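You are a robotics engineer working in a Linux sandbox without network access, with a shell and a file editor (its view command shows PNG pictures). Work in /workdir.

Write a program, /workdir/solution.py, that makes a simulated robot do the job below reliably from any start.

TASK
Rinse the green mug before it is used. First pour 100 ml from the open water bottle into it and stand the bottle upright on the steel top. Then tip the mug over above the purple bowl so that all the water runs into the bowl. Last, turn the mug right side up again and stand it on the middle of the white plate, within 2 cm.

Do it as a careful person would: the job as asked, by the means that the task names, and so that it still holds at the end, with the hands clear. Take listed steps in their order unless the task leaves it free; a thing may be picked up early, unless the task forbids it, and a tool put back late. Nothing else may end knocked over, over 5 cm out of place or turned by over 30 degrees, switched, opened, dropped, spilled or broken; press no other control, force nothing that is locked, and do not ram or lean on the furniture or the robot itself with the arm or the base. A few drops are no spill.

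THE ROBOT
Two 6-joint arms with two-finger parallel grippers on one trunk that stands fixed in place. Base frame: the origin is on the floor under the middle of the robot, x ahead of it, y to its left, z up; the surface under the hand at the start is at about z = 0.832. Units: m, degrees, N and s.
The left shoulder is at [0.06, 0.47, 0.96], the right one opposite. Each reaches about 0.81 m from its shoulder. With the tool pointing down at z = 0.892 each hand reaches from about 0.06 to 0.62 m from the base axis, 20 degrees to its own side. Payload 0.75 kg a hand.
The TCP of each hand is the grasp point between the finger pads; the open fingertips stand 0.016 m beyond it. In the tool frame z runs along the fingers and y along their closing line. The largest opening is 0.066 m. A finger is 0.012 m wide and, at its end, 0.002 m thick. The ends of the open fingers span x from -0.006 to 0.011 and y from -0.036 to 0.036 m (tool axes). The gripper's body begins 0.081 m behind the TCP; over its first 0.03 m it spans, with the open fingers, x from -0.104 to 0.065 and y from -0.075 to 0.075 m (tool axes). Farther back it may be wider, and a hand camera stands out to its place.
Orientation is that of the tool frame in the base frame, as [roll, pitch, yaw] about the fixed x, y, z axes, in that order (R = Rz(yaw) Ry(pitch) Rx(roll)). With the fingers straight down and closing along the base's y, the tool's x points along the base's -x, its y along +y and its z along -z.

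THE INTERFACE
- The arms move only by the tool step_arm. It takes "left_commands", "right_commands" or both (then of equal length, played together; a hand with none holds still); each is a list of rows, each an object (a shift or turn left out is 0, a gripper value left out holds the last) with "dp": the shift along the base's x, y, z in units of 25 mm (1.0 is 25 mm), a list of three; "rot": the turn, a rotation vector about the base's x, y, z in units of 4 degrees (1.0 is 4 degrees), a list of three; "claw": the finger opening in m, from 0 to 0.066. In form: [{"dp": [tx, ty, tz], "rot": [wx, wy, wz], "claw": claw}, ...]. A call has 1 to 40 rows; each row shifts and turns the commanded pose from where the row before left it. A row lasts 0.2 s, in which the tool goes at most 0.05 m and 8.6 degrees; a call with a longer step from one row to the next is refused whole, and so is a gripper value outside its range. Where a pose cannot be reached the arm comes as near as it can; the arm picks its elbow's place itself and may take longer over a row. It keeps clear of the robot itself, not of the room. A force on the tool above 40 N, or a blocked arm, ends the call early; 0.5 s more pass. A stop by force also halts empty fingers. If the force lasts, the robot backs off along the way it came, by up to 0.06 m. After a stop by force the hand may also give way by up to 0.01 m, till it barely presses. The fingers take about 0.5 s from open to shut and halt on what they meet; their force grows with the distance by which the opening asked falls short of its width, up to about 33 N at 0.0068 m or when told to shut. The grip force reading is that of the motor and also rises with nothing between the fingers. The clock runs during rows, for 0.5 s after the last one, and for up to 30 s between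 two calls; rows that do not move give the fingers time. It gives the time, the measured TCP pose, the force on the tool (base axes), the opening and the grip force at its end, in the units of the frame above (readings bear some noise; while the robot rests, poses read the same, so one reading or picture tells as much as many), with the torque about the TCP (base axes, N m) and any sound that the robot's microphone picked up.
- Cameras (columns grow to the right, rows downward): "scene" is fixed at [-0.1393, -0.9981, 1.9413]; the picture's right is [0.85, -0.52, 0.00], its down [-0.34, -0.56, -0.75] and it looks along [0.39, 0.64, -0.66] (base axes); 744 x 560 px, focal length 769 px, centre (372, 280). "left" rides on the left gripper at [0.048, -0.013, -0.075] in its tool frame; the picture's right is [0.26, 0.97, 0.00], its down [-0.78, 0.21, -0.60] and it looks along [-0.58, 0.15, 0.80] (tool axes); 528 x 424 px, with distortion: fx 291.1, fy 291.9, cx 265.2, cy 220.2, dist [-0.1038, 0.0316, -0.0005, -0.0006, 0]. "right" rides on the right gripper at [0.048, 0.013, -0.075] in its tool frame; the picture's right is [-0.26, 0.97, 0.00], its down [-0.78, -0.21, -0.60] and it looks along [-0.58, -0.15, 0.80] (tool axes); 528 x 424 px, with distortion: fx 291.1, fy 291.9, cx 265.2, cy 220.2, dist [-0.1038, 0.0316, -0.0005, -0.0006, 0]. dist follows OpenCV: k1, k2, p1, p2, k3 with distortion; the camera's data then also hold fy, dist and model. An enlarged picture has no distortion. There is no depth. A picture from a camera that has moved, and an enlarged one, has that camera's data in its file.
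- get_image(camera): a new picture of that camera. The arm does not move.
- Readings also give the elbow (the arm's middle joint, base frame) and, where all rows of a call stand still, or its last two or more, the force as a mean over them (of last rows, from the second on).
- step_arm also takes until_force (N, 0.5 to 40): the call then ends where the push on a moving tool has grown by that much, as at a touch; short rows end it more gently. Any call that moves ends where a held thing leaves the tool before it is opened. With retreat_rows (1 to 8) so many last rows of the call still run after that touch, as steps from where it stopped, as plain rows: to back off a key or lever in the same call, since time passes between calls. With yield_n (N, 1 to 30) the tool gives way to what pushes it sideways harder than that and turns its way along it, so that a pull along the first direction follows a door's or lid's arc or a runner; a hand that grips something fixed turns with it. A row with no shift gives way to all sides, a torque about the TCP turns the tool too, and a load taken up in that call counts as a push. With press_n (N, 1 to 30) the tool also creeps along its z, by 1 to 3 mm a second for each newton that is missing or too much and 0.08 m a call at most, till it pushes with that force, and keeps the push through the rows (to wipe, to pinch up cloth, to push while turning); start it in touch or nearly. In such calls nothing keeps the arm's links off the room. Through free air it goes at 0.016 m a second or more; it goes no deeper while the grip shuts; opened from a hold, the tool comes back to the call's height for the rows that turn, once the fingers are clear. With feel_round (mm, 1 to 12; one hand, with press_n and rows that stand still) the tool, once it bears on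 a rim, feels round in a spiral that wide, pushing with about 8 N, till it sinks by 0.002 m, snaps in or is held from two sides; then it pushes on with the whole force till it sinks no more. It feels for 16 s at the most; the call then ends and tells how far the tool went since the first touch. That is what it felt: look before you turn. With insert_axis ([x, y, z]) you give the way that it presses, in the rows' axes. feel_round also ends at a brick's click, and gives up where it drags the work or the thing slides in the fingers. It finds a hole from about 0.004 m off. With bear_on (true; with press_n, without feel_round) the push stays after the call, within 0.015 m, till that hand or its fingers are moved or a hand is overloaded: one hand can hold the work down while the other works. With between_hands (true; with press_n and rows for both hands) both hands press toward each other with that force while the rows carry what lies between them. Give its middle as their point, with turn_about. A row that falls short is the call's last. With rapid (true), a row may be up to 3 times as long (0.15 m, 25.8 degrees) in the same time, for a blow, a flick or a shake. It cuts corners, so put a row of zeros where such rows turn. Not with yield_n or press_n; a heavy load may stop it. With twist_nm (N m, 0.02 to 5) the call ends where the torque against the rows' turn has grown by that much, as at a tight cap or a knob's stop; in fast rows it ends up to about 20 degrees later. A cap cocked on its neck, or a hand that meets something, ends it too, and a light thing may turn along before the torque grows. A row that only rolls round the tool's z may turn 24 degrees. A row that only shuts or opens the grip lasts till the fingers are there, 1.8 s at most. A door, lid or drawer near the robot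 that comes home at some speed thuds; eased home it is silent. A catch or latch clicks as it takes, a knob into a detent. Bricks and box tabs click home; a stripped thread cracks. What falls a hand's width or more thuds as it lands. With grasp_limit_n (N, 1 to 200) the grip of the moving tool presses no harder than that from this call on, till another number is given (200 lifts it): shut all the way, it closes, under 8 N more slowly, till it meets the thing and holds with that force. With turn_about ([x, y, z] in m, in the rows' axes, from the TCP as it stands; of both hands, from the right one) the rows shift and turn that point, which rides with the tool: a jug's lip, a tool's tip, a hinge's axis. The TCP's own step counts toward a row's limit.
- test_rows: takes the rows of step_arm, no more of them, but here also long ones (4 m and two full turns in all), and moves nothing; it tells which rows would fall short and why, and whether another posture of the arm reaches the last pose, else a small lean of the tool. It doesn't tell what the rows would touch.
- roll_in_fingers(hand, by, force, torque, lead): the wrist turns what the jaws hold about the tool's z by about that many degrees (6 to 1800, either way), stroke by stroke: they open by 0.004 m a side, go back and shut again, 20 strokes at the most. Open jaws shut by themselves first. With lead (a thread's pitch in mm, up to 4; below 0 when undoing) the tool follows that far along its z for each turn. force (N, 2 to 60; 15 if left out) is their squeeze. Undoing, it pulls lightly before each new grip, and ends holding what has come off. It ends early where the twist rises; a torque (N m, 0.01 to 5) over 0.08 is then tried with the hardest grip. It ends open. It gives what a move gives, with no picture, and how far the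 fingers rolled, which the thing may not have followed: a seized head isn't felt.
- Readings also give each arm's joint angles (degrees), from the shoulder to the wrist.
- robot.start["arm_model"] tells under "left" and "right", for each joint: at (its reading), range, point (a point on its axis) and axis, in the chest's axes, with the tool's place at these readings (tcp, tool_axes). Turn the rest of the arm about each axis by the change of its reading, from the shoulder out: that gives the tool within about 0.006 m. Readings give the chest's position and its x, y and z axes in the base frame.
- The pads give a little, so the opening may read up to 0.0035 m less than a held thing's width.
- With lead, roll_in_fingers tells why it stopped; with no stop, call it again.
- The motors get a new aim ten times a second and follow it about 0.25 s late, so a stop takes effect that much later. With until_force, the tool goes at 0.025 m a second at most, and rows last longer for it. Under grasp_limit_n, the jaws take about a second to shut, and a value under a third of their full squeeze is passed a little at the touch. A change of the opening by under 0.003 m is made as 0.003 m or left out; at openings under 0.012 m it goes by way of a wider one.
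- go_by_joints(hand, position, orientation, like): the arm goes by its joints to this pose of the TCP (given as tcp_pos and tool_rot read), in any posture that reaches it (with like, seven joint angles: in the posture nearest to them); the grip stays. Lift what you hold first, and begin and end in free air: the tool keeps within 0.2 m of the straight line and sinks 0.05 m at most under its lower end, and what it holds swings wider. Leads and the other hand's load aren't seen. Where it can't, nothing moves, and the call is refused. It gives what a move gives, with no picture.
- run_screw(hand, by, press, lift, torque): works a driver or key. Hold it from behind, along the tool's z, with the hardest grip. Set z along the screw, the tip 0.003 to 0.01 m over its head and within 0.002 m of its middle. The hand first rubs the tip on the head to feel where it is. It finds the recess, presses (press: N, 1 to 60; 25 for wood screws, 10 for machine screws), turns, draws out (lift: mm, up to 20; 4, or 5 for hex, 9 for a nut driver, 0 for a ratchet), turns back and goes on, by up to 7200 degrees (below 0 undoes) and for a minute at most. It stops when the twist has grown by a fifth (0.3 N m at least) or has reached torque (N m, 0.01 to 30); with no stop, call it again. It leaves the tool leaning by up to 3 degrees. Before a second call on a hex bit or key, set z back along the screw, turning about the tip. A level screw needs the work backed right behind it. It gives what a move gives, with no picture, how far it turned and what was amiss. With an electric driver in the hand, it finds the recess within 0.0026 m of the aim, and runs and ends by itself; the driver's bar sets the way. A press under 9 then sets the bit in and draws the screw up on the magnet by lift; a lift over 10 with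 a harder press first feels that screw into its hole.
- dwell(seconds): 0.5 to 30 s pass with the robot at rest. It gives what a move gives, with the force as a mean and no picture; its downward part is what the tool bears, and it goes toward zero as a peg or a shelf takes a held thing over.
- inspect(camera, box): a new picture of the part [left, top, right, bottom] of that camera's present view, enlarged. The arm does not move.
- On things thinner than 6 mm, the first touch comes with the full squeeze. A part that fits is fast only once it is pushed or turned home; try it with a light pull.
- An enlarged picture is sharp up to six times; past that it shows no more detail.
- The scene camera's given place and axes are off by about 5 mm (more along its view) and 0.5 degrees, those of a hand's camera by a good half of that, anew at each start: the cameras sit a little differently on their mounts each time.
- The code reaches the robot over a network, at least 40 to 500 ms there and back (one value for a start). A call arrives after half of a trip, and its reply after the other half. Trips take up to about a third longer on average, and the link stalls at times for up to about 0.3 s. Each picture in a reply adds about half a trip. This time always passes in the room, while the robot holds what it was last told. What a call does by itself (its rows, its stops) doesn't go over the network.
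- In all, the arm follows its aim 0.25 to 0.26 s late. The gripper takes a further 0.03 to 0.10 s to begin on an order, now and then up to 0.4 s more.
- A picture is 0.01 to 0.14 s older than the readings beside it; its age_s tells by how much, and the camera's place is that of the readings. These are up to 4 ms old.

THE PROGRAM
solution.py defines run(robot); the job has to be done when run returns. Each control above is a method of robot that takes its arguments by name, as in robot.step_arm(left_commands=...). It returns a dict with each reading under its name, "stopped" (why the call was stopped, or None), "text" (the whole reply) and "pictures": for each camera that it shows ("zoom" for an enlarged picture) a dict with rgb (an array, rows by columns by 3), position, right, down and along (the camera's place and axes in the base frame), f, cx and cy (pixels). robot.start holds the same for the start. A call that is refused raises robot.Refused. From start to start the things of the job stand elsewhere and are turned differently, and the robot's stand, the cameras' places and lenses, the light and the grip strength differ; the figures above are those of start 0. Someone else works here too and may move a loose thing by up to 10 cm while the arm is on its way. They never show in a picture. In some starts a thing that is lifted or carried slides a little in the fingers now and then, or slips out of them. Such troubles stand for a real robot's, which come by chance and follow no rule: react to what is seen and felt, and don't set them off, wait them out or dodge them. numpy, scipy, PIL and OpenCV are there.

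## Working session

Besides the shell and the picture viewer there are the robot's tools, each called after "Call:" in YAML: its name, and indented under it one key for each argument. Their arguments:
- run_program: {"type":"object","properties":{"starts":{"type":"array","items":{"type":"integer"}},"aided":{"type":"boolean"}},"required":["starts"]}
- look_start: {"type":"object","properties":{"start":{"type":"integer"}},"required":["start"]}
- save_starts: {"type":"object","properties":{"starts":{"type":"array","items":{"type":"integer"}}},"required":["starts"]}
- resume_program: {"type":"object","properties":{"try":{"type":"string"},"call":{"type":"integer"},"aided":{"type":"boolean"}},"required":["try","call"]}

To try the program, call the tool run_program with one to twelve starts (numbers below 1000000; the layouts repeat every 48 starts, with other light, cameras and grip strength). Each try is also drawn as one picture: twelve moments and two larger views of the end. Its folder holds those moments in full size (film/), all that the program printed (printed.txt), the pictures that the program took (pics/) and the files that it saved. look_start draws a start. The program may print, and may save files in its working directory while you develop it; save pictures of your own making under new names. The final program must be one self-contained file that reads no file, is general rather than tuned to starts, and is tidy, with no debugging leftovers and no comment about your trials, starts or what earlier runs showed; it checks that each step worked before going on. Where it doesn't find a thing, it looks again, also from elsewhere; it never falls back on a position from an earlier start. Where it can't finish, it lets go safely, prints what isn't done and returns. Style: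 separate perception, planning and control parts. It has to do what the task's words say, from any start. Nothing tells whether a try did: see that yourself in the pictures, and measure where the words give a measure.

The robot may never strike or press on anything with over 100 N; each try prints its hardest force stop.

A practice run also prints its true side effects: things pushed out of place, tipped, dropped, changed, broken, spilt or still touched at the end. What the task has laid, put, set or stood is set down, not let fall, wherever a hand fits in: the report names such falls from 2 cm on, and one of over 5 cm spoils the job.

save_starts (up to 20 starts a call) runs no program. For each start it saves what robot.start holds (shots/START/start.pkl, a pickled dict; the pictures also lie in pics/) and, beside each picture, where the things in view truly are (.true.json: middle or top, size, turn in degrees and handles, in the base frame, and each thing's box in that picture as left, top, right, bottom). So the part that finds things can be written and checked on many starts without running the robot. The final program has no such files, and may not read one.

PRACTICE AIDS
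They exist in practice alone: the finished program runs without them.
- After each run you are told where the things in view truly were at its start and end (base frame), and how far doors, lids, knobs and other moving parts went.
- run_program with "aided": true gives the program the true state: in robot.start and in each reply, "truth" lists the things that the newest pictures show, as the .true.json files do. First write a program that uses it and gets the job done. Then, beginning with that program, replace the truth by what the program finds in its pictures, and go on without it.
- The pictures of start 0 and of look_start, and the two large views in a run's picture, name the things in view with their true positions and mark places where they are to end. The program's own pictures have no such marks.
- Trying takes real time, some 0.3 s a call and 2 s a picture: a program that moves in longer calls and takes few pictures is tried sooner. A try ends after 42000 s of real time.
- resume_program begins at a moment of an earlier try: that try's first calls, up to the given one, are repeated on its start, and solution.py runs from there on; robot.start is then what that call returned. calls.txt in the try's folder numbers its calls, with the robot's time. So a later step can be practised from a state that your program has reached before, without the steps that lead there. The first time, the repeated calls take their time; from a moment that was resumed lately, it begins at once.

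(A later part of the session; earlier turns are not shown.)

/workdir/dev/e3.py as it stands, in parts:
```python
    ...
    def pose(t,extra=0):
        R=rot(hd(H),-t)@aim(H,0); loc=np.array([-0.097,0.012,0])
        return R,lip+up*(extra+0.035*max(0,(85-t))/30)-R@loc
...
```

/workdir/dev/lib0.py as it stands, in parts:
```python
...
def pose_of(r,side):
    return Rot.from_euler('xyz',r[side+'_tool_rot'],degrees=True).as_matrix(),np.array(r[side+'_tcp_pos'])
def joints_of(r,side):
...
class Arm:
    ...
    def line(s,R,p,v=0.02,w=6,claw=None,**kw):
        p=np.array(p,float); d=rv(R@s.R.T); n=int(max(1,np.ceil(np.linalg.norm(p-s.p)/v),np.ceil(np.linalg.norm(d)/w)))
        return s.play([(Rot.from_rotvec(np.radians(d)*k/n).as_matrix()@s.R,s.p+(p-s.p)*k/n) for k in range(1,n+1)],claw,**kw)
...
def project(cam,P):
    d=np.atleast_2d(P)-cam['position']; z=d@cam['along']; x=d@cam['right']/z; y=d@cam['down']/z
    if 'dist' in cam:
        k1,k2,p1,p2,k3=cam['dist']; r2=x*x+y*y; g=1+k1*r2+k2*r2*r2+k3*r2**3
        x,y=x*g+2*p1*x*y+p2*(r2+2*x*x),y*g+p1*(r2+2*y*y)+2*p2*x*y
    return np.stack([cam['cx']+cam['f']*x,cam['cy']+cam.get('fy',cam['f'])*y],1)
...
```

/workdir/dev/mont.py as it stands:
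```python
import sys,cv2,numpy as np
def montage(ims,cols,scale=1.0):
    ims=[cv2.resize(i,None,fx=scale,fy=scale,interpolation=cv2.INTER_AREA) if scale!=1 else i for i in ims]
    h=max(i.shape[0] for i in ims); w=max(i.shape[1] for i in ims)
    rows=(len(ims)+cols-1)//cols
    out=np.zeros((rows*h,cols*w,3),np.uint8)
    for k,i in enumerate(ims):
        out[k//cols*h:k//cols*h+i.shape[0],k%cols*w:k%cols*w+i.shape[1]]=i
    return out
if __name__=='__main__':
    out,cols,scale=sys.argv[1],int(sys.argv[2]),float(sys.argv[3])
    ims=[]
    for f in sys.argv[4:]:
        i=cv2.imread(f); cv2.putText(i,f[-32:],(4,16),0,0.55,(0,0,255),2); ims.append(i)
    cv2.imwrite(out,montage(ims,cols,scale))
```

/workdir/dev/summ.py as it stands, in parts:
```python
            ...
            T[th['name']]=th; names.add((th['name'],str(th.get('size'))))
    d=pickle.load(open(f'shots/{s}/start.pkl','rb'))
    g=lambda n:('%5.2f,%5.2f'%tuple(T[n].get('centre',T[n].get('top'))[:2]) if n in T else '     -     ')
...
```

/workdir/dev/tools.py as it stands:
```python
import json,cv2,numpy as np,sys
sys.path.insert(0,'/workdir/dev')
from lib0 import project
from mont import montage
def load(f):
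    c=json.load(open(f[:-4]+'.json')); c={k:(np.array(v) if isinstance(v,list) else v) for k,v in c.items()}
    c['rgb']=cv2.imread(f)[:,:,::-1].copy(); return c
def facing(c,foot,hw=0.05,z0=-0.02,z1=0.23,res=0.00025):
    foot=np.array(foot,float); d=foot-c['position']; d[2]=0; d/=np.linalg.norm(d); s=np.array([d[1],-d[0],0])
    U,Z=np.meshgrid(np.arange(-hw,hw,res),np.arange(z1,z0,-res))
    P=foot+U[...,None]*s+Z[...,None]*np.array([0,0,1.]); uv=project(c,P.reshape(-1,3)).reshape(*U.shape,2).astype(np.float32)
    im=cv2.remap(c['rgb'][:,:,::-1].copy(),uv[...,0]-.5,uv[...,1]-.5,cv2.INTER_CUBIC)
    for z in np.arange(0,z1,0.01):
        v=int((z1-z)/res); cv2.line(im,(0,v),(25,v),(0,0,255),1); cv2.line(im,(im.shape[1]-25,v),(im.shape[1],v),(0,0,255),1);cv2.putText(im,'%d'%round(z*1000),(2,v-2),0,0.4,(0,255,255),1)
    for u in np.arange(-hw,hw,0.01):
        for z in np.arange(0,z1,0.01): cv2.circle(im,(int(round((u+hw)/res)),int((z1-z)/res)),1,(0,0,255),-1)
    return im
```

View /workdir/dev/m1.png

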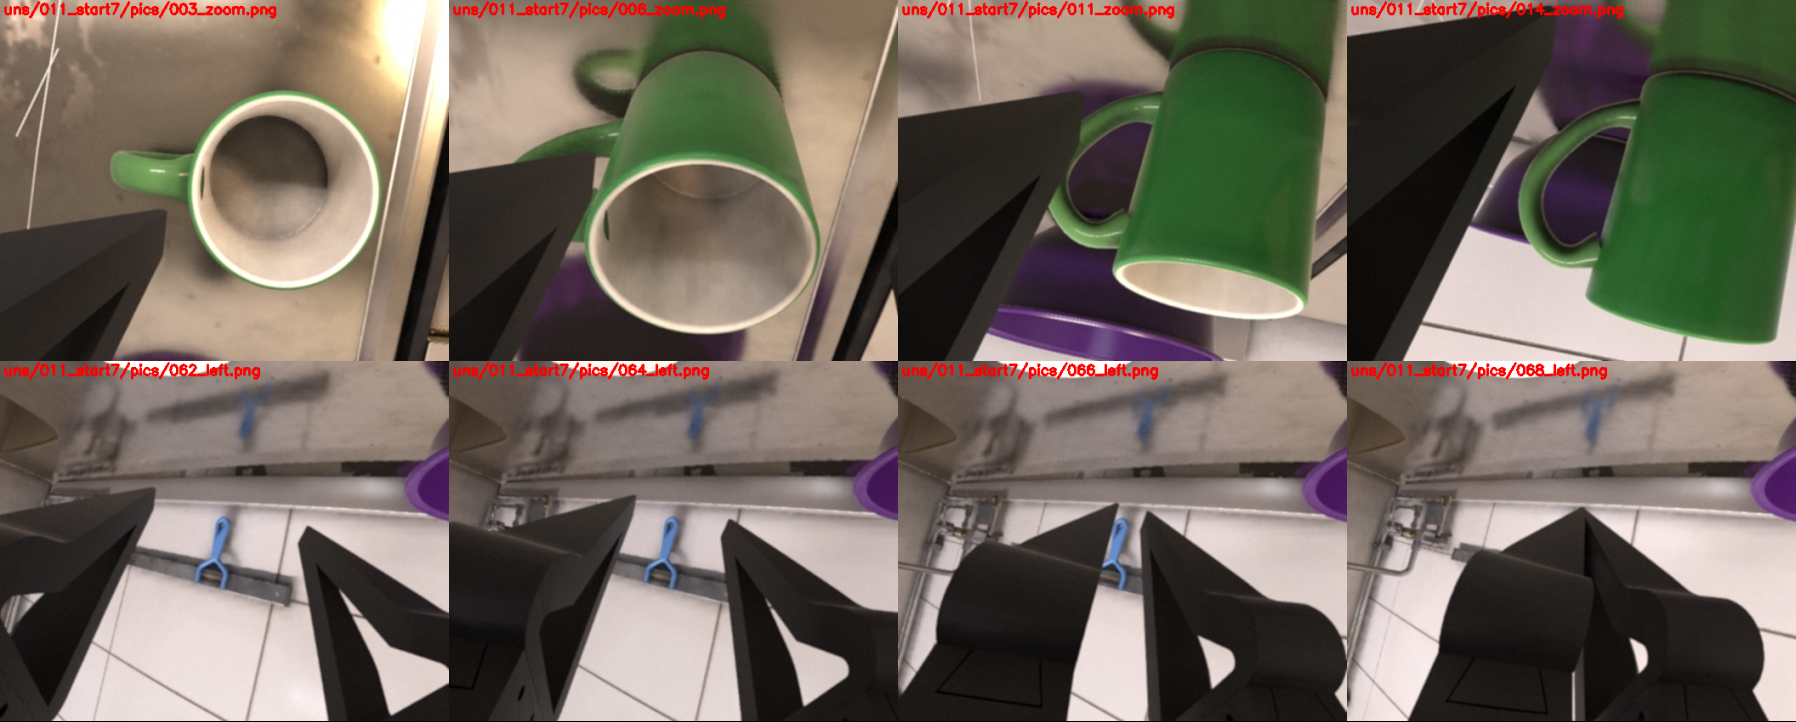

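```bash
cd /workdir; mkdir -p src; cat > src/a_head.py <<'E'
"""Rinse the green mug: pour 100 ml from the bottle into it, empty it into the purple
bowl and stand it on the middle of the white plate.

The file has four parts: geometry and models, perception, planning, and control.
Lengths are in metres and angles in degrees, in the robot's base frame.
"""
from collections import namedtuple
from functools import cached_property

import cv2
import numpy as np
from scipy.spatial.transform import Rotation

# ======================================================================================
# Geometry and models
# ======================================================================================

UP = np.array([0.0, 0.0, 1.0])
TOP_Z = 0.832                                    # height of the steel top


def unit(v):
    return v / np.linalg.norm(v, axis=-1, keepdims=True)


def heading(azimuth):
    """Level unit vector(s) at this azimuth."""
    a = np.radians(azimuth)
    return np.stack([np.cos(a), np.sin(a), np.zeros_like(a)], axis=-1)


def azimuth_of(v):
    return float(np.degrees(np.arctan2(v[1], v[0])))


def wrap(angle):
    return (angle + 180.0) % 360.0 - 180.0


def level_distance(a, b):
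    return float(np.hypot(a[0] - b[0], a[1] - b[1]))


def from_rotvec(vector):
    return cv2.Rodrigues(np.radians(np.asarray(vector, float)))[0]


def to_rotvec(matrix):
    return Rotation.from_matrix(matrix).as_rotvec(degrees=True)


def rot_y(angle):
    c, s = np.cos(np.radians(angle)), np.sin(np.radians(angle))
    return np.array([[c, 0.0, s], [0.0, 1.0, 0.0], [-s, 0.0, c]])


def rot_z(angle):
    c, s = np.cos(np.radians(angle)), np.sin(np.radians(angle))
    return np.array([[c, -s, 0.0], [s, c, 0.0], [0.0, 0.0, 1.0]])


class Pose:
    """A rigid placement: rotation matrix R and position p."""

    def __init__(self, R=np.eye(3), p=(0.0, 0.0, 0.0)):
        self.R, self.p = np.asarray(R, float), np.asarray(p, float)

    def __matmul__(self, other):
        return Pose(self.R @ other.R, self.R @ other.p + self.p)

    def __call__(self, points):
        return np.asarray(points, float) @ self.R.T + self.p

    def inverse(self):
        return Pose(self.R.T, -self.R.T @ self.p)

    def shifted(self, shift):
        return Pose(self.R, self.p + shift)

    def turned(self, rotvec, pivot):
        turn = from_rotvec(rotvec)
        return Pose(turn @ self.R, pivot + turn @ (self.p - pivot))

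    def toward(self, other, share):
        turn = from_rotvec(share * to_rotvec(other.R @ self.R.T))
        return Pose(turn @ self.R, self.p + share * (other.p - self.p))

    def gap(self, other):
        """Distance and angle to another pose."""
        return np.linalg.norm(other.p - self.p), np.linalg.norm(to_rotvec(other.R @ self.R.T))

    @property
    def axis(self):
        return self.R[:, 2]

    @property
    def tilt(self):
        return float(np.degrees(np.arccos(np.clip(self.R[2, 2], -1.0, 1.0))))

    @property
    def yaw(self):
        return azimuth_of(self.R[:, 0])


def standing(place, yaw=0.0, z=TOP_Z):
    """Pose of a thing that stands upright; a thing's origin is the middle of its foot."""
    return Pose(rot_z(yaw), [place[0], place[1], z])


def circle(radius, height, angles):
    return radius * heading(np.asarray(angles, float)) + height * UP
E
cat > dev/m1.py <<'E'
import sys; sys.path.insert(0,'dev')
exec(open('src/a_head.py').read())
from tools import load,montage,project
from scipy.optimize import least_squares
from scipy.ndimage import map_coordinates as mc
def green(rgb):
    L=np.log(cv2.GaussianBlur(rgb.astype(np.float32),(0,0),0.8)+8); return L[...,1]-.5*(L[...,0]+L[...,2])
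def gdiff(rgb):
    L=cv2.GaussianBlur(rgb.astype(np.float32),(0,0),0.8); return (L[...,1]-.5*(L[...,0]+L[...,2]))
def samp(im,uv): return mc(im,[uv[...,1]-.5,uv[...,0]-.5],order=1,mode='nearest')
def mk(x,P0): return Pose(from_rotvec([x[3],x[4],0])@P0.R,P0.p+x[:3]*1e-3)
def curves(P,c,rw,rim=True):
    a=np.arange(0,360,4.); cam=P.inverse()(c['position']); d=np.hypot(*cam[:2]); out=[]
    if rim: out.append((circle(rw,0.0947,a),circle(rw+.001,0.0947,a),1))
    if d>0.06:
        for s in(1,-1):
            t=azimuth_of(cam)+s*np.degrees(np.arccos(.039/d)); h=np.linspace(0.012,0.088,20)[:,None]
            out.append((circle(.039,0,[t])+h*UP,circle(.040,0,[t])+h*UP,-1))
        t=azimuth_of(cam)+np.linspace(-60,60,25); out.append((circle(.0385,0.0015,t),circle(.0385,0.0005,t),-1))
    return out
ims=[]
for n,st in (('003',[0,0,0]),('006',[0,0,0]),('011',[0,0,0]),('014',[0,0,0])):
    c=load(f'runs/011_start7/pics/{n}_zoom.png'); G=gdiff(c['rgb']); P0=standing([0.449,0.295],-90)
    im=c['rgb'][:,:,::-1].copy()
    for r,h in((.039,.095),(.039,0)):
        for u in project(c,P0(circle(r,h,np.arange(0,360,4.)))): cv2.circle(im,(int(u[0]),int(u[1])),1,(0,0,255),-1)
    ims.append(im)
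cv2.imwrite('dev/m1.png',montage(ims,4,0.7))
E
python3 dev/m1.py
```

```text
(no output)
```

View /workdir/dev/m1.png

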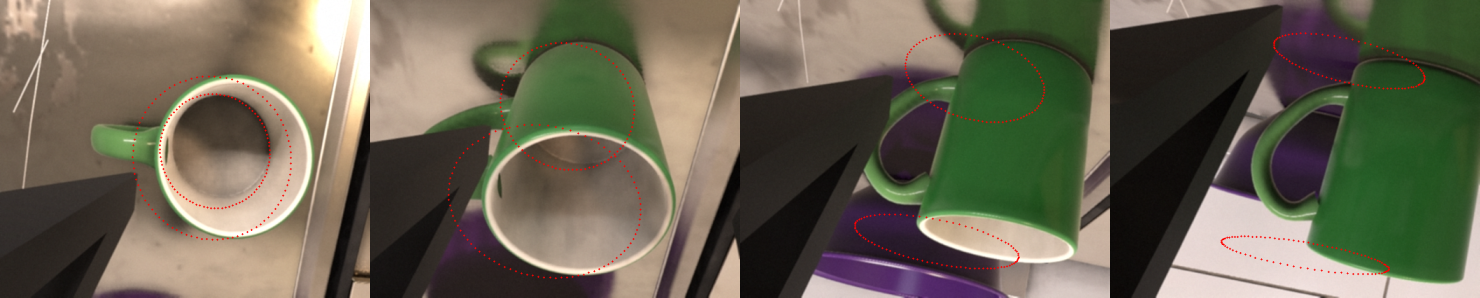

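```bash
cd /workdir; cat > src/c_view.py <<'E'

# ======================================================================================
# Perception: pictures and edge fitting
# ======================================================================================

class View:
    """One picture with its camera, and the colour maps that the finders use."""

    def __init__(self, picture, correction=Pose(), hidden=()):
        self.rgb = np.asarray(picture["rgb"], np.float32)
        axes = np.column_stack([picture["right"], picture["down"], picture["along"]])
        self.camera = correction @ Pose(Rotation.from_matrix(axes).as_matrix(), picture["position"])
        self.focal = np.array([picture["f"], picture.get("fy", picture["f"])], float)
        self.centre = np.array([picture["cx"], picture["cy"]], float)
        self.distortion = picture.get("dist")
        self.size = np.array(self.rgb.shape[1::-1])
        self.hidden = hidden                     # point sets whose hulls block the sight

    def project(self, points):
        local = (np.asarray(points, float) - self.camera.p) @ self.camera.R
        xy = local[..., :2] / np.maximum(local[..., 2:], 1e-3)
        if self.distortion is not None:
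            k1, k2, p1, p2, _ = self.distortion
            x, y = xy[..., 0], xy[..., 1]
            r2 = np.minimum(x * x + y * y, 2.0)
            tangential = np.stack([2 * p1 * x * y + p2 * (r2 + 2 * x * x),
                                   2 * p2 * x * y + p1 * (r2 + 2 * y * y)], axis=-1)
            xy = xy * (1 + k1 * r2 + k2 * r2 * r2)[..., None] + np.clip(tangential, -0.01, 0.01)
        return self.centre + self.focal * xy

    def pixels_per_metre(self, point):
        return self.focal[0] / max((point - self.camera.p) @ self.camera.axis, 0.02)

    def sample(self, image, uv):
        """Values of a map at picture places of any array shape."""
        flat = np.clip(uv, -10, 2000).reshape(-1, 2).astype(np.float32) - 0.5
        padded = np.pad(flat, ((0, -len(flat) % 512), (0, 0))).reshape(-1, 512, 2)
        values = cv2.remap(image, padded, None, cv2.INTER_LINEAR, borderMode=cv2.BORDER_REPLICATE)
        return values.reshape(-1, *image.shape[2:])[:len(flat)].reshape(*uv.shape[:-1], *image.shape[2:])

    def shows(self, uv):
        return self.sample(self.free, uv) > 0.5

    @cached_property
    def free(self):
        """1 where the picture shows the room, 0 at its border and behind the robot."""
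        free = np.zeros(self.rgb.shape[:2], np.float32)
        free[2:-2, 2:-2] = 1.0
        for points in self.hidden:
            ahead = points[(points - self.camera.p) @ self.camera.axis > 0.005]
            if len(ahead) >= 3:
                hull = cv2.convexHull(np.clip(self.project(ahead), -9000, 9000).astype(np.int32))
                cv2.fillConvexPoly(free, hull, 0.0)
        return free

    @cached_property
    def smooth(self):
        return cv2.GaussianBlur(self.rgb, (0, 0), 0.8)

    @cached_property
    def log(self):
        return np.log(self.smooth + 10.0)

    @cached_property
    def light(self):
        return self.log.mean(axis=2)

    @cached_property
    def green(self):
        return self.log[..., 1] - 0.5 * (self.log[..., 0] + self.log[..., 2])


Edge = namedtuple("Edge", "points outward image strength")
Edge.__doc__ = """Model points on an edge, points just outside it, the map in which the value falls
on the way out, and the fall that counts as a full edge."""

Fit = namedtuple("Fit", "value support spread")
Fit.__doc__ = """A fitted value, the share of the expected edge that was found on it, and the
standard deviations of the fitted parameters."""


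def edge_offsets(view, edge, reach):
    """For each point of an edge: its place, the normal, the offset to the best fall, its weight."""
    uv = view.project(edge.points)
    along = np.gradient(uv, axis=0)
    normal = unit(np.stack([along[:, 1], -along[:, 0]], axis=1) + 1e-9)
    normal *= np.where(np.sum(normal * (view.project(edge.outward) - uv), axis=1) < 0, -1.0, 1.0)[:, None]
    steps = np.arange(-np.ceil(reach) - 2, np.ceil(reach) + 2.1, 0.5)
    profile = view.sample(edge.image, uv[:, None] + steps[:, None] * normal[:, None])
    fall = (profile[:, :-6] - profile[:, 6:]) / edge.strength
    steps = steps[3:-3]
    best = np.argmax((np.minimum(fall, 1.0) + 0.2 * fall)[:, 1:-1] * (1 - 0.3 * (steps[1:-1] / steps[-1]) ** 2), axis=1) + 1
    before, peak, after = (fall[np.arange(len(uv)), best + k] for k in (-1, 0, 1))
    offset = steps[best] + 0.5 * np.clip(0.5 * (before - after) / np.minimum(before - 2 * peak + after, -1e-6), -1, 1)
    seen = view.shows(uv) & view.shows(uv + offset[:, None] * normal)
    return uv, normal, offset, np.clip(1.5 * peak - 0.5, 0.0, 1.0) * seen, seen


def fit_edges(view, edges_at, start, sigma, reaches, noise=0.6):
    """Adjust parameters until the edges `edges_at(parameters)` lie on those of the picture.

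    `sigma` tells how far each parameter may be from `start`, `reaches` how many pixels are
    searched in each round.
    """
    start, sigma = np.asarray(start, float), np.asarray(sigma, float)
    x = start.copy()

    def places(parameters):
        return view.project(np.concatenate([edge.points for edge in edges_at(parameters)]))

    for reach in reaches:
        found = [edge_offsets(view, edge, reach) for edge in edges_at(x)]
        uv, normal, offset, weight, seen = (np.concatenate(part) for part in zip(*found))
        jacobian = np.stack([np.sum((places(x + 0.01 * step) - uv) * normal, axis=1) / 0.01
                             for step in np.diag(sigma)], axis=1)
        change = np.zeros(len(x))
        for width in np.geomspace(max(reach, 1.5), max(0.25 * reach, 1.2), 6):
            trust = weight / (1 + ((offset - jacobian @ change) / width) ** 2) ** 2 / (4 * noise ** 2)
            information = jacobian.T @ (jacobian * trust[:, None]) + np.eye(len(x))
            change = np.linalg.solve(information, jacobian.T @ (trust * offset) - (x - start) / sigma)
        x = x + change * sigma
    on_edge = weight * (np.abs(offset - jacobian @ change) < 3 * noise)
    support = on_edge.sum() / max(seen.sum(), 0.35 * len(seen))
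    return Fit(x, float(support), sigma * np.sqrt(np.diag(np.linalg.inv(information))))
E
cat > dev/m1.py <<'E'
import sys; sys.path.insert(0,'dev')
exec(open('src/a_head.py').read()); exec(open('src/c_view.py').read())
from tools import load,montage
np.set_printoptions(precision=3,suppress=True,linewidth=200)
def mk(x,P0): return Pose(from_rotvec([x[3],x[4],0])@P0.R,P0.p+x[:3]*1e-3)
def edges(v,P,P0,rw,hw,rim,side):
    a=np.arange(0,360,4.); cam=P.inverse()(v.camera.p); d=np.hypot(*cam[:2]); out=[]
    if rim: out.append(Edge(P(circle(rw,hw,a)),P(circle(rw+.001,hw,a)),-v.green,0.12))
    if side:
        for s in(1,-1):
            t=azimuth_of(cam)+s*np.degrees(np.arccos(.039/d)); h=np.linspace(0.012,0.09,30)[:,None]
            out.append(Edge(P(circle(.039,0,[t])+h*UP),P(circle(.040,0,[t])+h*UP),v.green,0.12))
        t=azimuth_of(cam)+np.linspace(-60,60,25); out.append(Edge(P(circle(.0385,0.002,t)),P(circle(.0385,0.0005,t)),v.green,0.1))
    else: 
        a=np.arange(30,330,4.); out.append(Edge(P(circle(.039,.093,a)),P(circle(.04,.093,a)),v.green,0.12))
    return out
ims=[];poses={}
for n,st,rim,side in (('003',[0,0.008,-0.014],1,0),('006',[0,0.017,0],1,1),('011',[0,0.033,-0.003],1,1),('014',[0.0,0.038,0],0,1)):
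    v=View(load(f'runs/011_start7/pics/{n}_zoom.png')); P0=standing([0.449,0.295],-90).shifted(st)
    f=fit_edges(v,lambda x:edges(v,mk(x,P0),P0,x[5]*1e-3,x[6]*1e-3,rim,side),[0,0,0,0,0,37.3,94.5],[20,20,20,4,4,1,0.01],(20,15,10,6,3,3))
    print(n,f); P=mk(f.value,P0); poses[n]=(v,P)
    im=v.rgb[:,:,::-1].astype(np.uint8).copy()
    for e in edges(v,P,P0,f.value[5]*1e-3,f.value[6]*1e-3,rim,side):
        for u in v.project(e.points): cv2.circle(im,(int(u[0]),int(u[1])),1,(0,0,255),-1)
    ims.append(cv2.resize(im,None,fx=.8,fy=.8))
cv2.imwrite('dev/m1.png',montage(ims,4))
def plane(v,P,o,a,b,ra,rb,res=0.0002):
    U,V=np.meshgrid(np.arange(*ra,res),np.arange(rb[1],rb[0],-res))
    im=v.sample(v.rgb,v.project(P(np.array(o)+U[...,None]*np.array(a)+V[...,None]*np.array(b))))[:,:,::-1].astype(np.uint8).copy()
    for u in np.arange(-0.1,0.12,0.01):
        for w in np.arange(-0.1,0.12,0.01): cv2.circle(im,(int(round((u-ra[0])/res)),int(round((rb[1]-w)/res))),2 if abs(u)<1e-6 or abs(w)<1e-6 else 1,(0,0,255),-1)
    return im
a=plane(*poses['014'],[0,0,0],[1,0,0],[0,0,1],(-0.005,0.09),(-0.005,0.1))
b=plane(*poses['003'],[0,0,0.075],[1,0,0],[0,1,0],(-0.005,0.09),(-0.05,0.05))
v,P=poses['006']; cam=P.inverse()(v.camera.p); far=azimuth_of(cam)+180
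A,H=np.meshgrid(np.linspace(far-90,far+90,500),np.arange(0.1,-0.005,-0.0002))
c=v.sample(v.rgb,v.project(P(circle(0.035,0,A)+H[...,None]*UP)))[:,:,::-1].astype(np.uint8).copy()
for h in np.arange(0,0.1,0.01): cv2.line(c,(0,int((0.1-h)/0.0002)),(30,int((0.1-h)/0.0002)),(0,0,255),1)
cv2.imwrite('dev/m2.png',montage([a,b,c],3))
acc=[]
for cam in('left','right'):
    M=np.mean([cv2.Canny((cv2.imread(f'shots/{s}/pics/000_{cam}.png',0)),60,150) for s in range(60)],0); acc.append(cv2.cvtColor(np.clip(M*5,0,255).astype(np.uint8),cv2.COLOR_GRAY2BGR))
m=cv2.imread('dev/m1.png'); m2=cv2.imread('dev/m2.png'); a=montage(acc,2)
W=max(m.shape[1],m2.shape[1]); cv2.imwrite('dev/m1.png',np.vstack([np.pad(i,((0,0),(0,W-i.shape[1]),(0,0))) for i in(m,m2,a)]))
E
python3 dev/m1.py
```

```text
003 Fit(value=array([-6.219,  1.693, 20.316, -0.776,  3.026, 37.333, 94.5  ]), support=1.0, spread=array([1.471, 1.474, 0.438, 0.965, 0.959, 0.066, 0.01 ]))
006 Fit(value=array([-2.015, -8.346, -0.25 , -3.264,  1.097, 38.128, 94.5  ]), support=0.6746064976283482, spread=array([0.178, 0.178, 0.395, 0.133, 0.182, 0.132, 0.01 ]))
011 Fit(value=array([-1.902, -5.796, -3.147, -0.04 ,  1.178, 38.746, 94.5  ]), support=0.623727286202567, spread=array([0.3  , 0.159, 0.384, 0.124, 0.31 , 0.245, 0.01 ]))
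014 Fit(value=array([ 9.027,  1.866,  0.264,  1.463, -2.562, 37.3  , 94.5  ]), support=0.8970588235294118, spread=array([1.198, 0.267, 0.302, 0.261, 0.985, 1.   , 0.01 ]))
```

View /workdir/dev/m1.png

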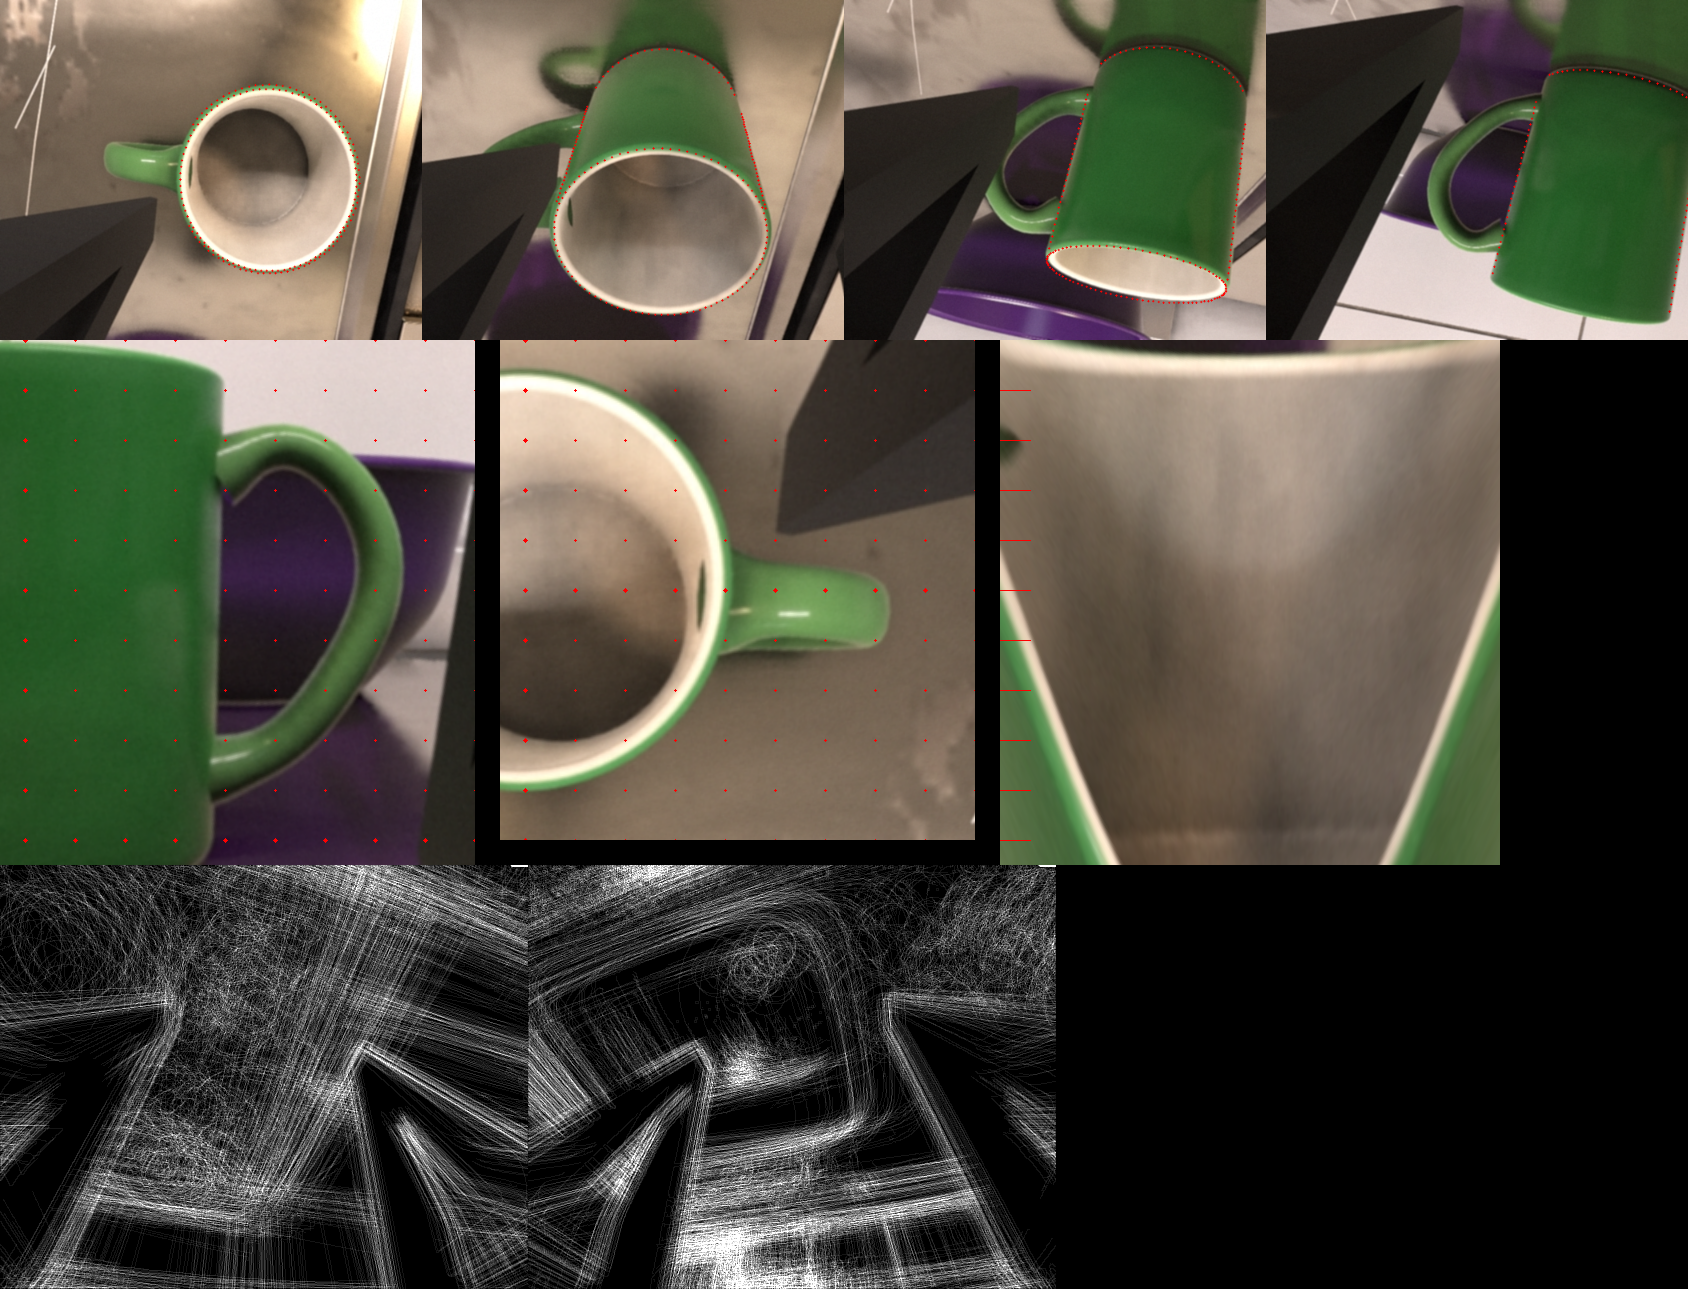

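```bash
cd /workdir; cat > dev/m2.py <<'E'
import sys; sys.path.insert(0,'dev')
exec(open('src/a_head.py').read()); exec(open('src/c_view.py').read())
from tools import load,montage
from scipy.optimize import least_squares
np.set_printoptions(precision=3,suppress=True,linewidth=200)
def mk(x,P0): return Pose(from_rotvec([x[3],x[4],0])@P0.R,P0.p+x[:3]*1e-3)
def edges(v,P,S,kind):
    rw,hw,rb,rf,hf,ht=S*1e-3; RT=0.039
    a=np.arange(0,360,4.); cam=P.inverse()(v.camera.p); d=np.hypot(*cam[:2]); out=[]; az=azimuth_of(cam)
    if not hasattr(v,'gd'): v.gd=(v.smooth[...,1]-.5*(v.smooth[...,0]+v.smooth[...,2])); v.rb=.5*(v.smooth[...,0]+v.smooth[...,2])
    if 'r' in kind: out.append(Edge(P(circle(rw,hw,a)),P(circle(rw+.001,hw,a)),v.rb,30))
    if 's' in kind:
        h=np.linspace(0.012,0.088,30)[:,None]; r=rb+(RT-rb)*h/0.092
        for s in(1,-1):
            t=az+s*np.degrees(np.arccos((.038+(cam[2]-.05)*(RT-rb)/.092)/d))
            if abs(wrap(t))<50: continue
            out.append(Edge(P(r*heading([t])+h*UP),P((r+.001)*heading([t])+h*UP),v.gd,10))
    if 'b' in kind:
        t=az+np.linspace(-50,50,25); out.append(Edge(P(circle(rb-.001,0.0008,t)),P(circle(rb-.001,0.0,t)),v.smooth[...,1].copy(),8))
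    if 't' in kind:
        t=az+np.linspace(-70,70,25)+(180 if cam[2]>.095 else 0); out.append(Edge(P(circle(RT-.0015,0.095,t)),P(circle(RT-.0015,0.096,t)),v.gd,10))
    if 'o' in kind:
        a=np.arange(30,330,4.); out.append(Edge(P(circle(RT,.093,a)),P(circle(.04,.093,a)),v.gd,8))
    return out
R='runs/011_start7/pics/'
D=[(R+'003_zoom.png',[-.006,0.0097,0.006,0,0],'ro'),(R+'006_zoom.png',[-.002,0.009,0,-3,1],'rsb'),(R+'011_zoom.png',[-.002,0.027,-0.006,0,1],'rsb'),(R+'014_zoom.png',[0.005,0.040,-0.002,0,0],'sbt')]
V=[View(load(d[0])) for d in D]; P0=standing([0.449,0.295],-90)
X=np.array([[*np.array(d[1][:3])*1e3,*d[1][3:]] for d in D],float); S=np.array([37.3,94.6,37.5,33,5,95.])
for reach in(12,8,6,4,3,3,3):
    obs=[]
    for v,x,d in zip(V,X,D):
        f=[edge_offsets(v,e,reach) for e in edges(v,mk(x,P0),S,d[2])]; uv,n,o,w,_=(np.concatenate(p) for p in zip(*f)); obs.append((uv+o[:,None]*n,n,w))
    def res(z,full=False):
        S_=z[:6]; r=[]
        for k,(v,d,(t,n,w)) in enumerate(zip(V,D,obs)):
            uv=v.project(np.concatenate([e.points for e in edges(v,mk(z[6+5*k:11+5*k],P0),S_,d[2])]))
            r.append(((uv-t)*n).sum(1)*w)
        if full: return r
        return np.concatenate(r+[(S_-[37.3,94.6,37.5,33,5,95])/[3,.5,3,1,1,1]*.3,z[6:].reshape(-1,5)[:,3:].ravel()/10])
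    z=least_squares(res,np.r_[S,X.ravel()],loss='cauchy',f_scale=max(.7,reach/4)).x; S=z[:6]; X=z[6:].reshape(-1,5)
print(S,X,[np.median(np.abs(r)) for r in res(z,True)],[np.mean(np.abs(r)>1.5) for r in res(z,True)])
def plane(v,P,o,a,b,ra,rb,res=0.0002):
    U,V=np.meshgrid(np.arange(*ra,res),np.arange(rb[1],rb[0],-res))
    im=v.sample(v.rgb,v.project(P(np.array(o)+U[...,None]*np.array(a)+V[...,None]*np.array(b))))[:,:,::-1].astype(np.uint8).copy()
    for u in np.arange(-0.1,0.12,0.01):
        for w in np.arange(-0.1,0.12,0.01): cv2.circle(im,(int(round((u-ra[0])/res)),int(round((rb[1]-w)/res))),2 if abs(u)<1e-6 or abs(w)<1e-6 else 1,(0,0,255),-1)
    return im
a=plane(V[3],mk(X[3],P0),[0,0,0],[1,0,0],[0,0,1],(-0.005,0.09),(-0.005,0.1))
b=plane(V[0],mk(X[0],P0),[0,0,0.005],[1,0,0],[0,1,0],(-0.05,0.05),(-0.05,0.05))
c=plane(V[1],mk(X[1],P0),[0,0,0.005],[1,0,0],[0,1,0],(-0.05,0.05),(-0.05,0.05))
cv2.imwrite('dev/m1.png',montage([a,b,c],3))
E
python3 dev/m2.py
```

```text
[37.591 93.159 36.935 33.     5.    95.   ] [[-6.953  8.503  6.086 -1.642  3.603]
 [-6.244  9.008  3.569 -3.137  2.657]
 [-7.836 27.367 -4.326  0.27   2.329]
 [ 3.165 40.334 -1.562  1.458  1.04 ]] [np.float64(0.11192525687157946), np.float64(0.20278355485579744), np.float64(0.2266467854057112), np.float64(0.12284817899736886)] [np.float64(0.0), np.float64(0.0), np.float64(0.006896551724137931), np.float64(0.0)]
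```

View /workdir/dev/m1.png

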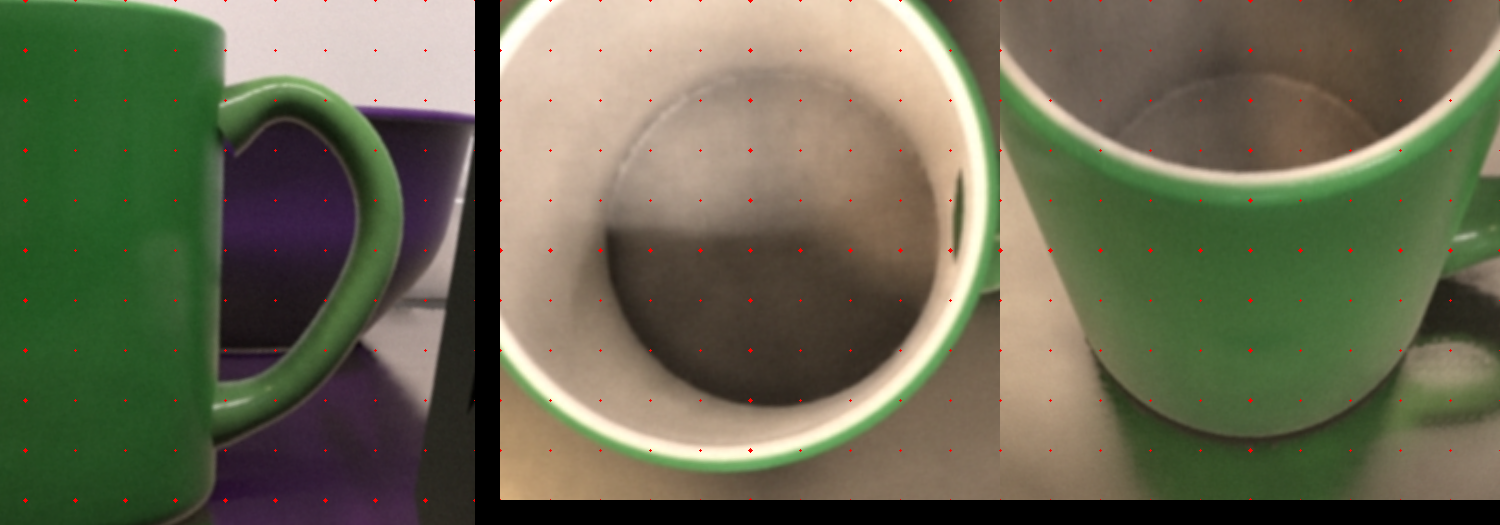

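```bash
cd /workdir; cat > dev/m3.py <<'E'
import sys,pickle; sys.path.insert(0,'dev')
exec(open('src/a_head.py').read()); exec(open('src/c_view.py').read())
from tools import load,montage
from scipy.optimize import least_squares
np.set_printoptions(precision=2,suppress=True,linewidth=200)
def toolpose(r,s): return Pose(Rotation.from_euler('xyz',r[s+'_tool_rot'],degrees=True).as_matrix(),r[s+'_tcp_pos'])
D=[]
for s in range(0,60):
    r=pickle.load(open(f'shots/{s}/start.pkl','rb'))
    for side in('left','right'):
        v=View(r['pictures'][side],toolpose(r,side).inverse()); v.light; v.free
        for k in('rgb','smooth','log'): 
            if s>1: del v.__dict__[k]
        D.append((v,r[side+'_width']))
print(D[0][0].camera.p*1e3,D[2][0].camera.p*1e3,D[1][0].camera.p*1e3)
def back(v,uv,y):
    from scipy.optimize import fsolve
    z=fsolve(lambda z:v.project([z[0],y,z[1]])-uv,[0,0.01]); return np.array([z[0],abs(y)-.033,z[1]])*1e3
v=D[0][0]
print(back(v,[170,133],-.033),back(v,[176,165],-.033),back(v,[45,400],-.033),back(v,[362,183],.033),back(v,[355,205],.033),back(v,[392,400],.033))
def edges(v,w,S,x):
    A,A2,B,B2=S.reshape(4,3)*1e-3; out=[]
    for s in(1,-1):
        f=lambda P:(P+[0,w/2,0])*[1,s,1]-x*1e-3
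        for P,Q,n,t0,t1,o in((A,A2,16,.12,1,[0,0,.002]),(A*[1,0,1],B,5,.2,.8,[0,-.002,0]),(B,B2,16,.1,1,[0,-.002,0])):
            L=P+np.linspace(t0,t1,n)[:,None]*(Q-P); out.append(Edge(f(L),f(L+o),-v.light,0.35))
    return out
S=np.array([[9,1,14],[20,14,-15],[-1,0,14],[-14,0,-20.]]).ravel(); X=np.zeros((len(D),3))
for reach in(25,16,10,6,4,3):
    obs=[]
    for k,(v,w) in enumerate(D):
        X[k]=fit_edges(v,lambda x:edges(v,w,S,x),[0,0,0],[2.5]*3,(reach,) if reach>20 else (16,8,4),noise=max(.6,reach/6)).value
        f=[edge_offsets(v,e,reach) for e in edges(v,w,S,X[k])]; uv,n,o,wt,_=(np.concatenate(p) for p in zip(*f)); obs.append((uv+o[:,None]*n,n,wt))
    X-=np.median(X,0)*(reach>20)+X.mean(0)*(reach<20)
    def full(z): return np.array([z[0],z[1],z[2],z[3],z[4],-15,z[5],0,z[6],z[7],0,-20])
    def res(z):
        return np.concatenate([((v.project(np.concatenate([e.points for e in edges(v,w,full(z),x)]))-t)*n).sum(1)*wt for (v,w),x,(t,n,wt) in zip(D[::2]+D[1::2],np.r_[X[::2],X[1::2]],obs[::2]+obs[1::2])])
    r=least_squares(res,S[[0,1,2,3,4,6,8,9]],loss='cauchy',f_scale=max(.7,reach/4),max_nfev=6); S=full(r.x); print(reach,S,np.median(np.abs(r.fun)),X.std(0))
F=[fit_edges(v,lambda x:edges(v,w,S,x),[0,0,0],[2.5]*3,(20,12,6,3),noise=.8) for v,w in D]
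print(np.array([f.support for f in F]).round(1)); X=np.array([f.value for f in F]); print(X[::2].mean(0),X[1::2].mean(0),X.std(0),np.abs(X).max(0),F[0].spread)
ims=[]
for k in range(3):
    v,w=D[k]; im=v.rgb[:,:,::-1].astype(np.uint8).copy()
    for e in edges(v,w,S,X[k]):
        for u in v.project(e.points): cv2.circle(im,(int(u[0]),int(u[1])),1,(0,0,255),-1)
    ims.append(im)
cv2.imwrite('dev/m1.png',montage(ims,3))
E
time python3 dev/m3.py
```

```text
[ 48.92 -14.   -75.22] [ 48.8  -14.03 -74.99] [ 48.4   13.74 -74.86]
[14.03  0.    5.24] [-2.74  0.   17.9 ] [ -0.4    0.   -59.97] [ 8.18  0.   16.24] [ 0.38  0.   13.21] [-13.12   0.   -48.71]
25 [  8.76   0.56  15.16  15.47  12.93 -15.    -0.43   0.    14.96  -5.8    0.   -20.  ] 1.9066904709389179 [1.68 2.05 0.9 ]
16 [  9.18   0.16  15.24  15.29  13.46 -15.    -0.86   0.    15.26  -6.77   0.   -20.  ] 0.6819651651168146 [1.73 2.37 0.81]
10 [  9.23   0.23  15.13  15.54  12.78 -15.    -0.84   0.    15.2   -7.15   0.   -20.  ] 0.43484037329075 [2.09 2.56 1.89]
6 [  9.3    0.15  15.02  15.65  12.45 -15.    -0.78   0.    15.03  -7.33   0.   -20.  ] 0.3563545507204689 [2.2  2.59 2.42]
4 [  9.37   0.12  14.84  15.67  12.39 -15.    -0.71   0.    14.8   -7.4    0.   -20.  ] 0.32113173870377243 [2.26 2.63 2.67]
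3 [  9.38   0.17  14.75  15.65  12.43 -15.    -0.69   0.    14.7   -7.44   0.   -20.  ] 0.300720544123935 [2.28 2.64 2.72]
[0.9 0.9 0.8 0.9 0.9 0.9 0.9 0.9 0.9 0.8 0.9 0.8 1.  0.9 0.8 0.9 0.9 0.9 1.  0.9 0.9 0.9 0.9 0.8 0.9 0.8 0.9 0.6 0.9 0.9 0.9 0.9 0.9 0.8 0.9 0.8 0.9 0.9 0.9 0.9 0.9 0.6 1.  0.8 0.9 0.8 0.9 0.9 0.9
 0.8 0.9 0.9 0.8 0.6 0.9 0.9 0.9 0.8 0.9 0.9 0.9 0.9 0.9 0.9 0.9 0.8 0.8 0.9 0.8 0.9 0.9 0.9 0.9 0.9 0.8 0.9 1.  0.9 1.  0.9 0.9 0.9 0.8 0.5 0.9 0.9 0.9 0.9 0.9 0.9 0.8 0.9 0.9 0.5 0.9 0.8 1.  1.
 0.8 0.8 0.9 1.  0.9 0.9 0.9 0.8 0.9 0.9 0.9 0.9 0.9 0.9 0.9 0.8 0.9 0.9 0.9 0.9 0.9 0.9]
[-0.12  1.68  0.14] [ 0.12 -1.89 -0.19] [2.27 2.63 2.64] [7.6  6.44 7.38] [0.16 0.13 0.47]
real	0m27.476s
user	0m23.732s
sys	0m0.804s
```

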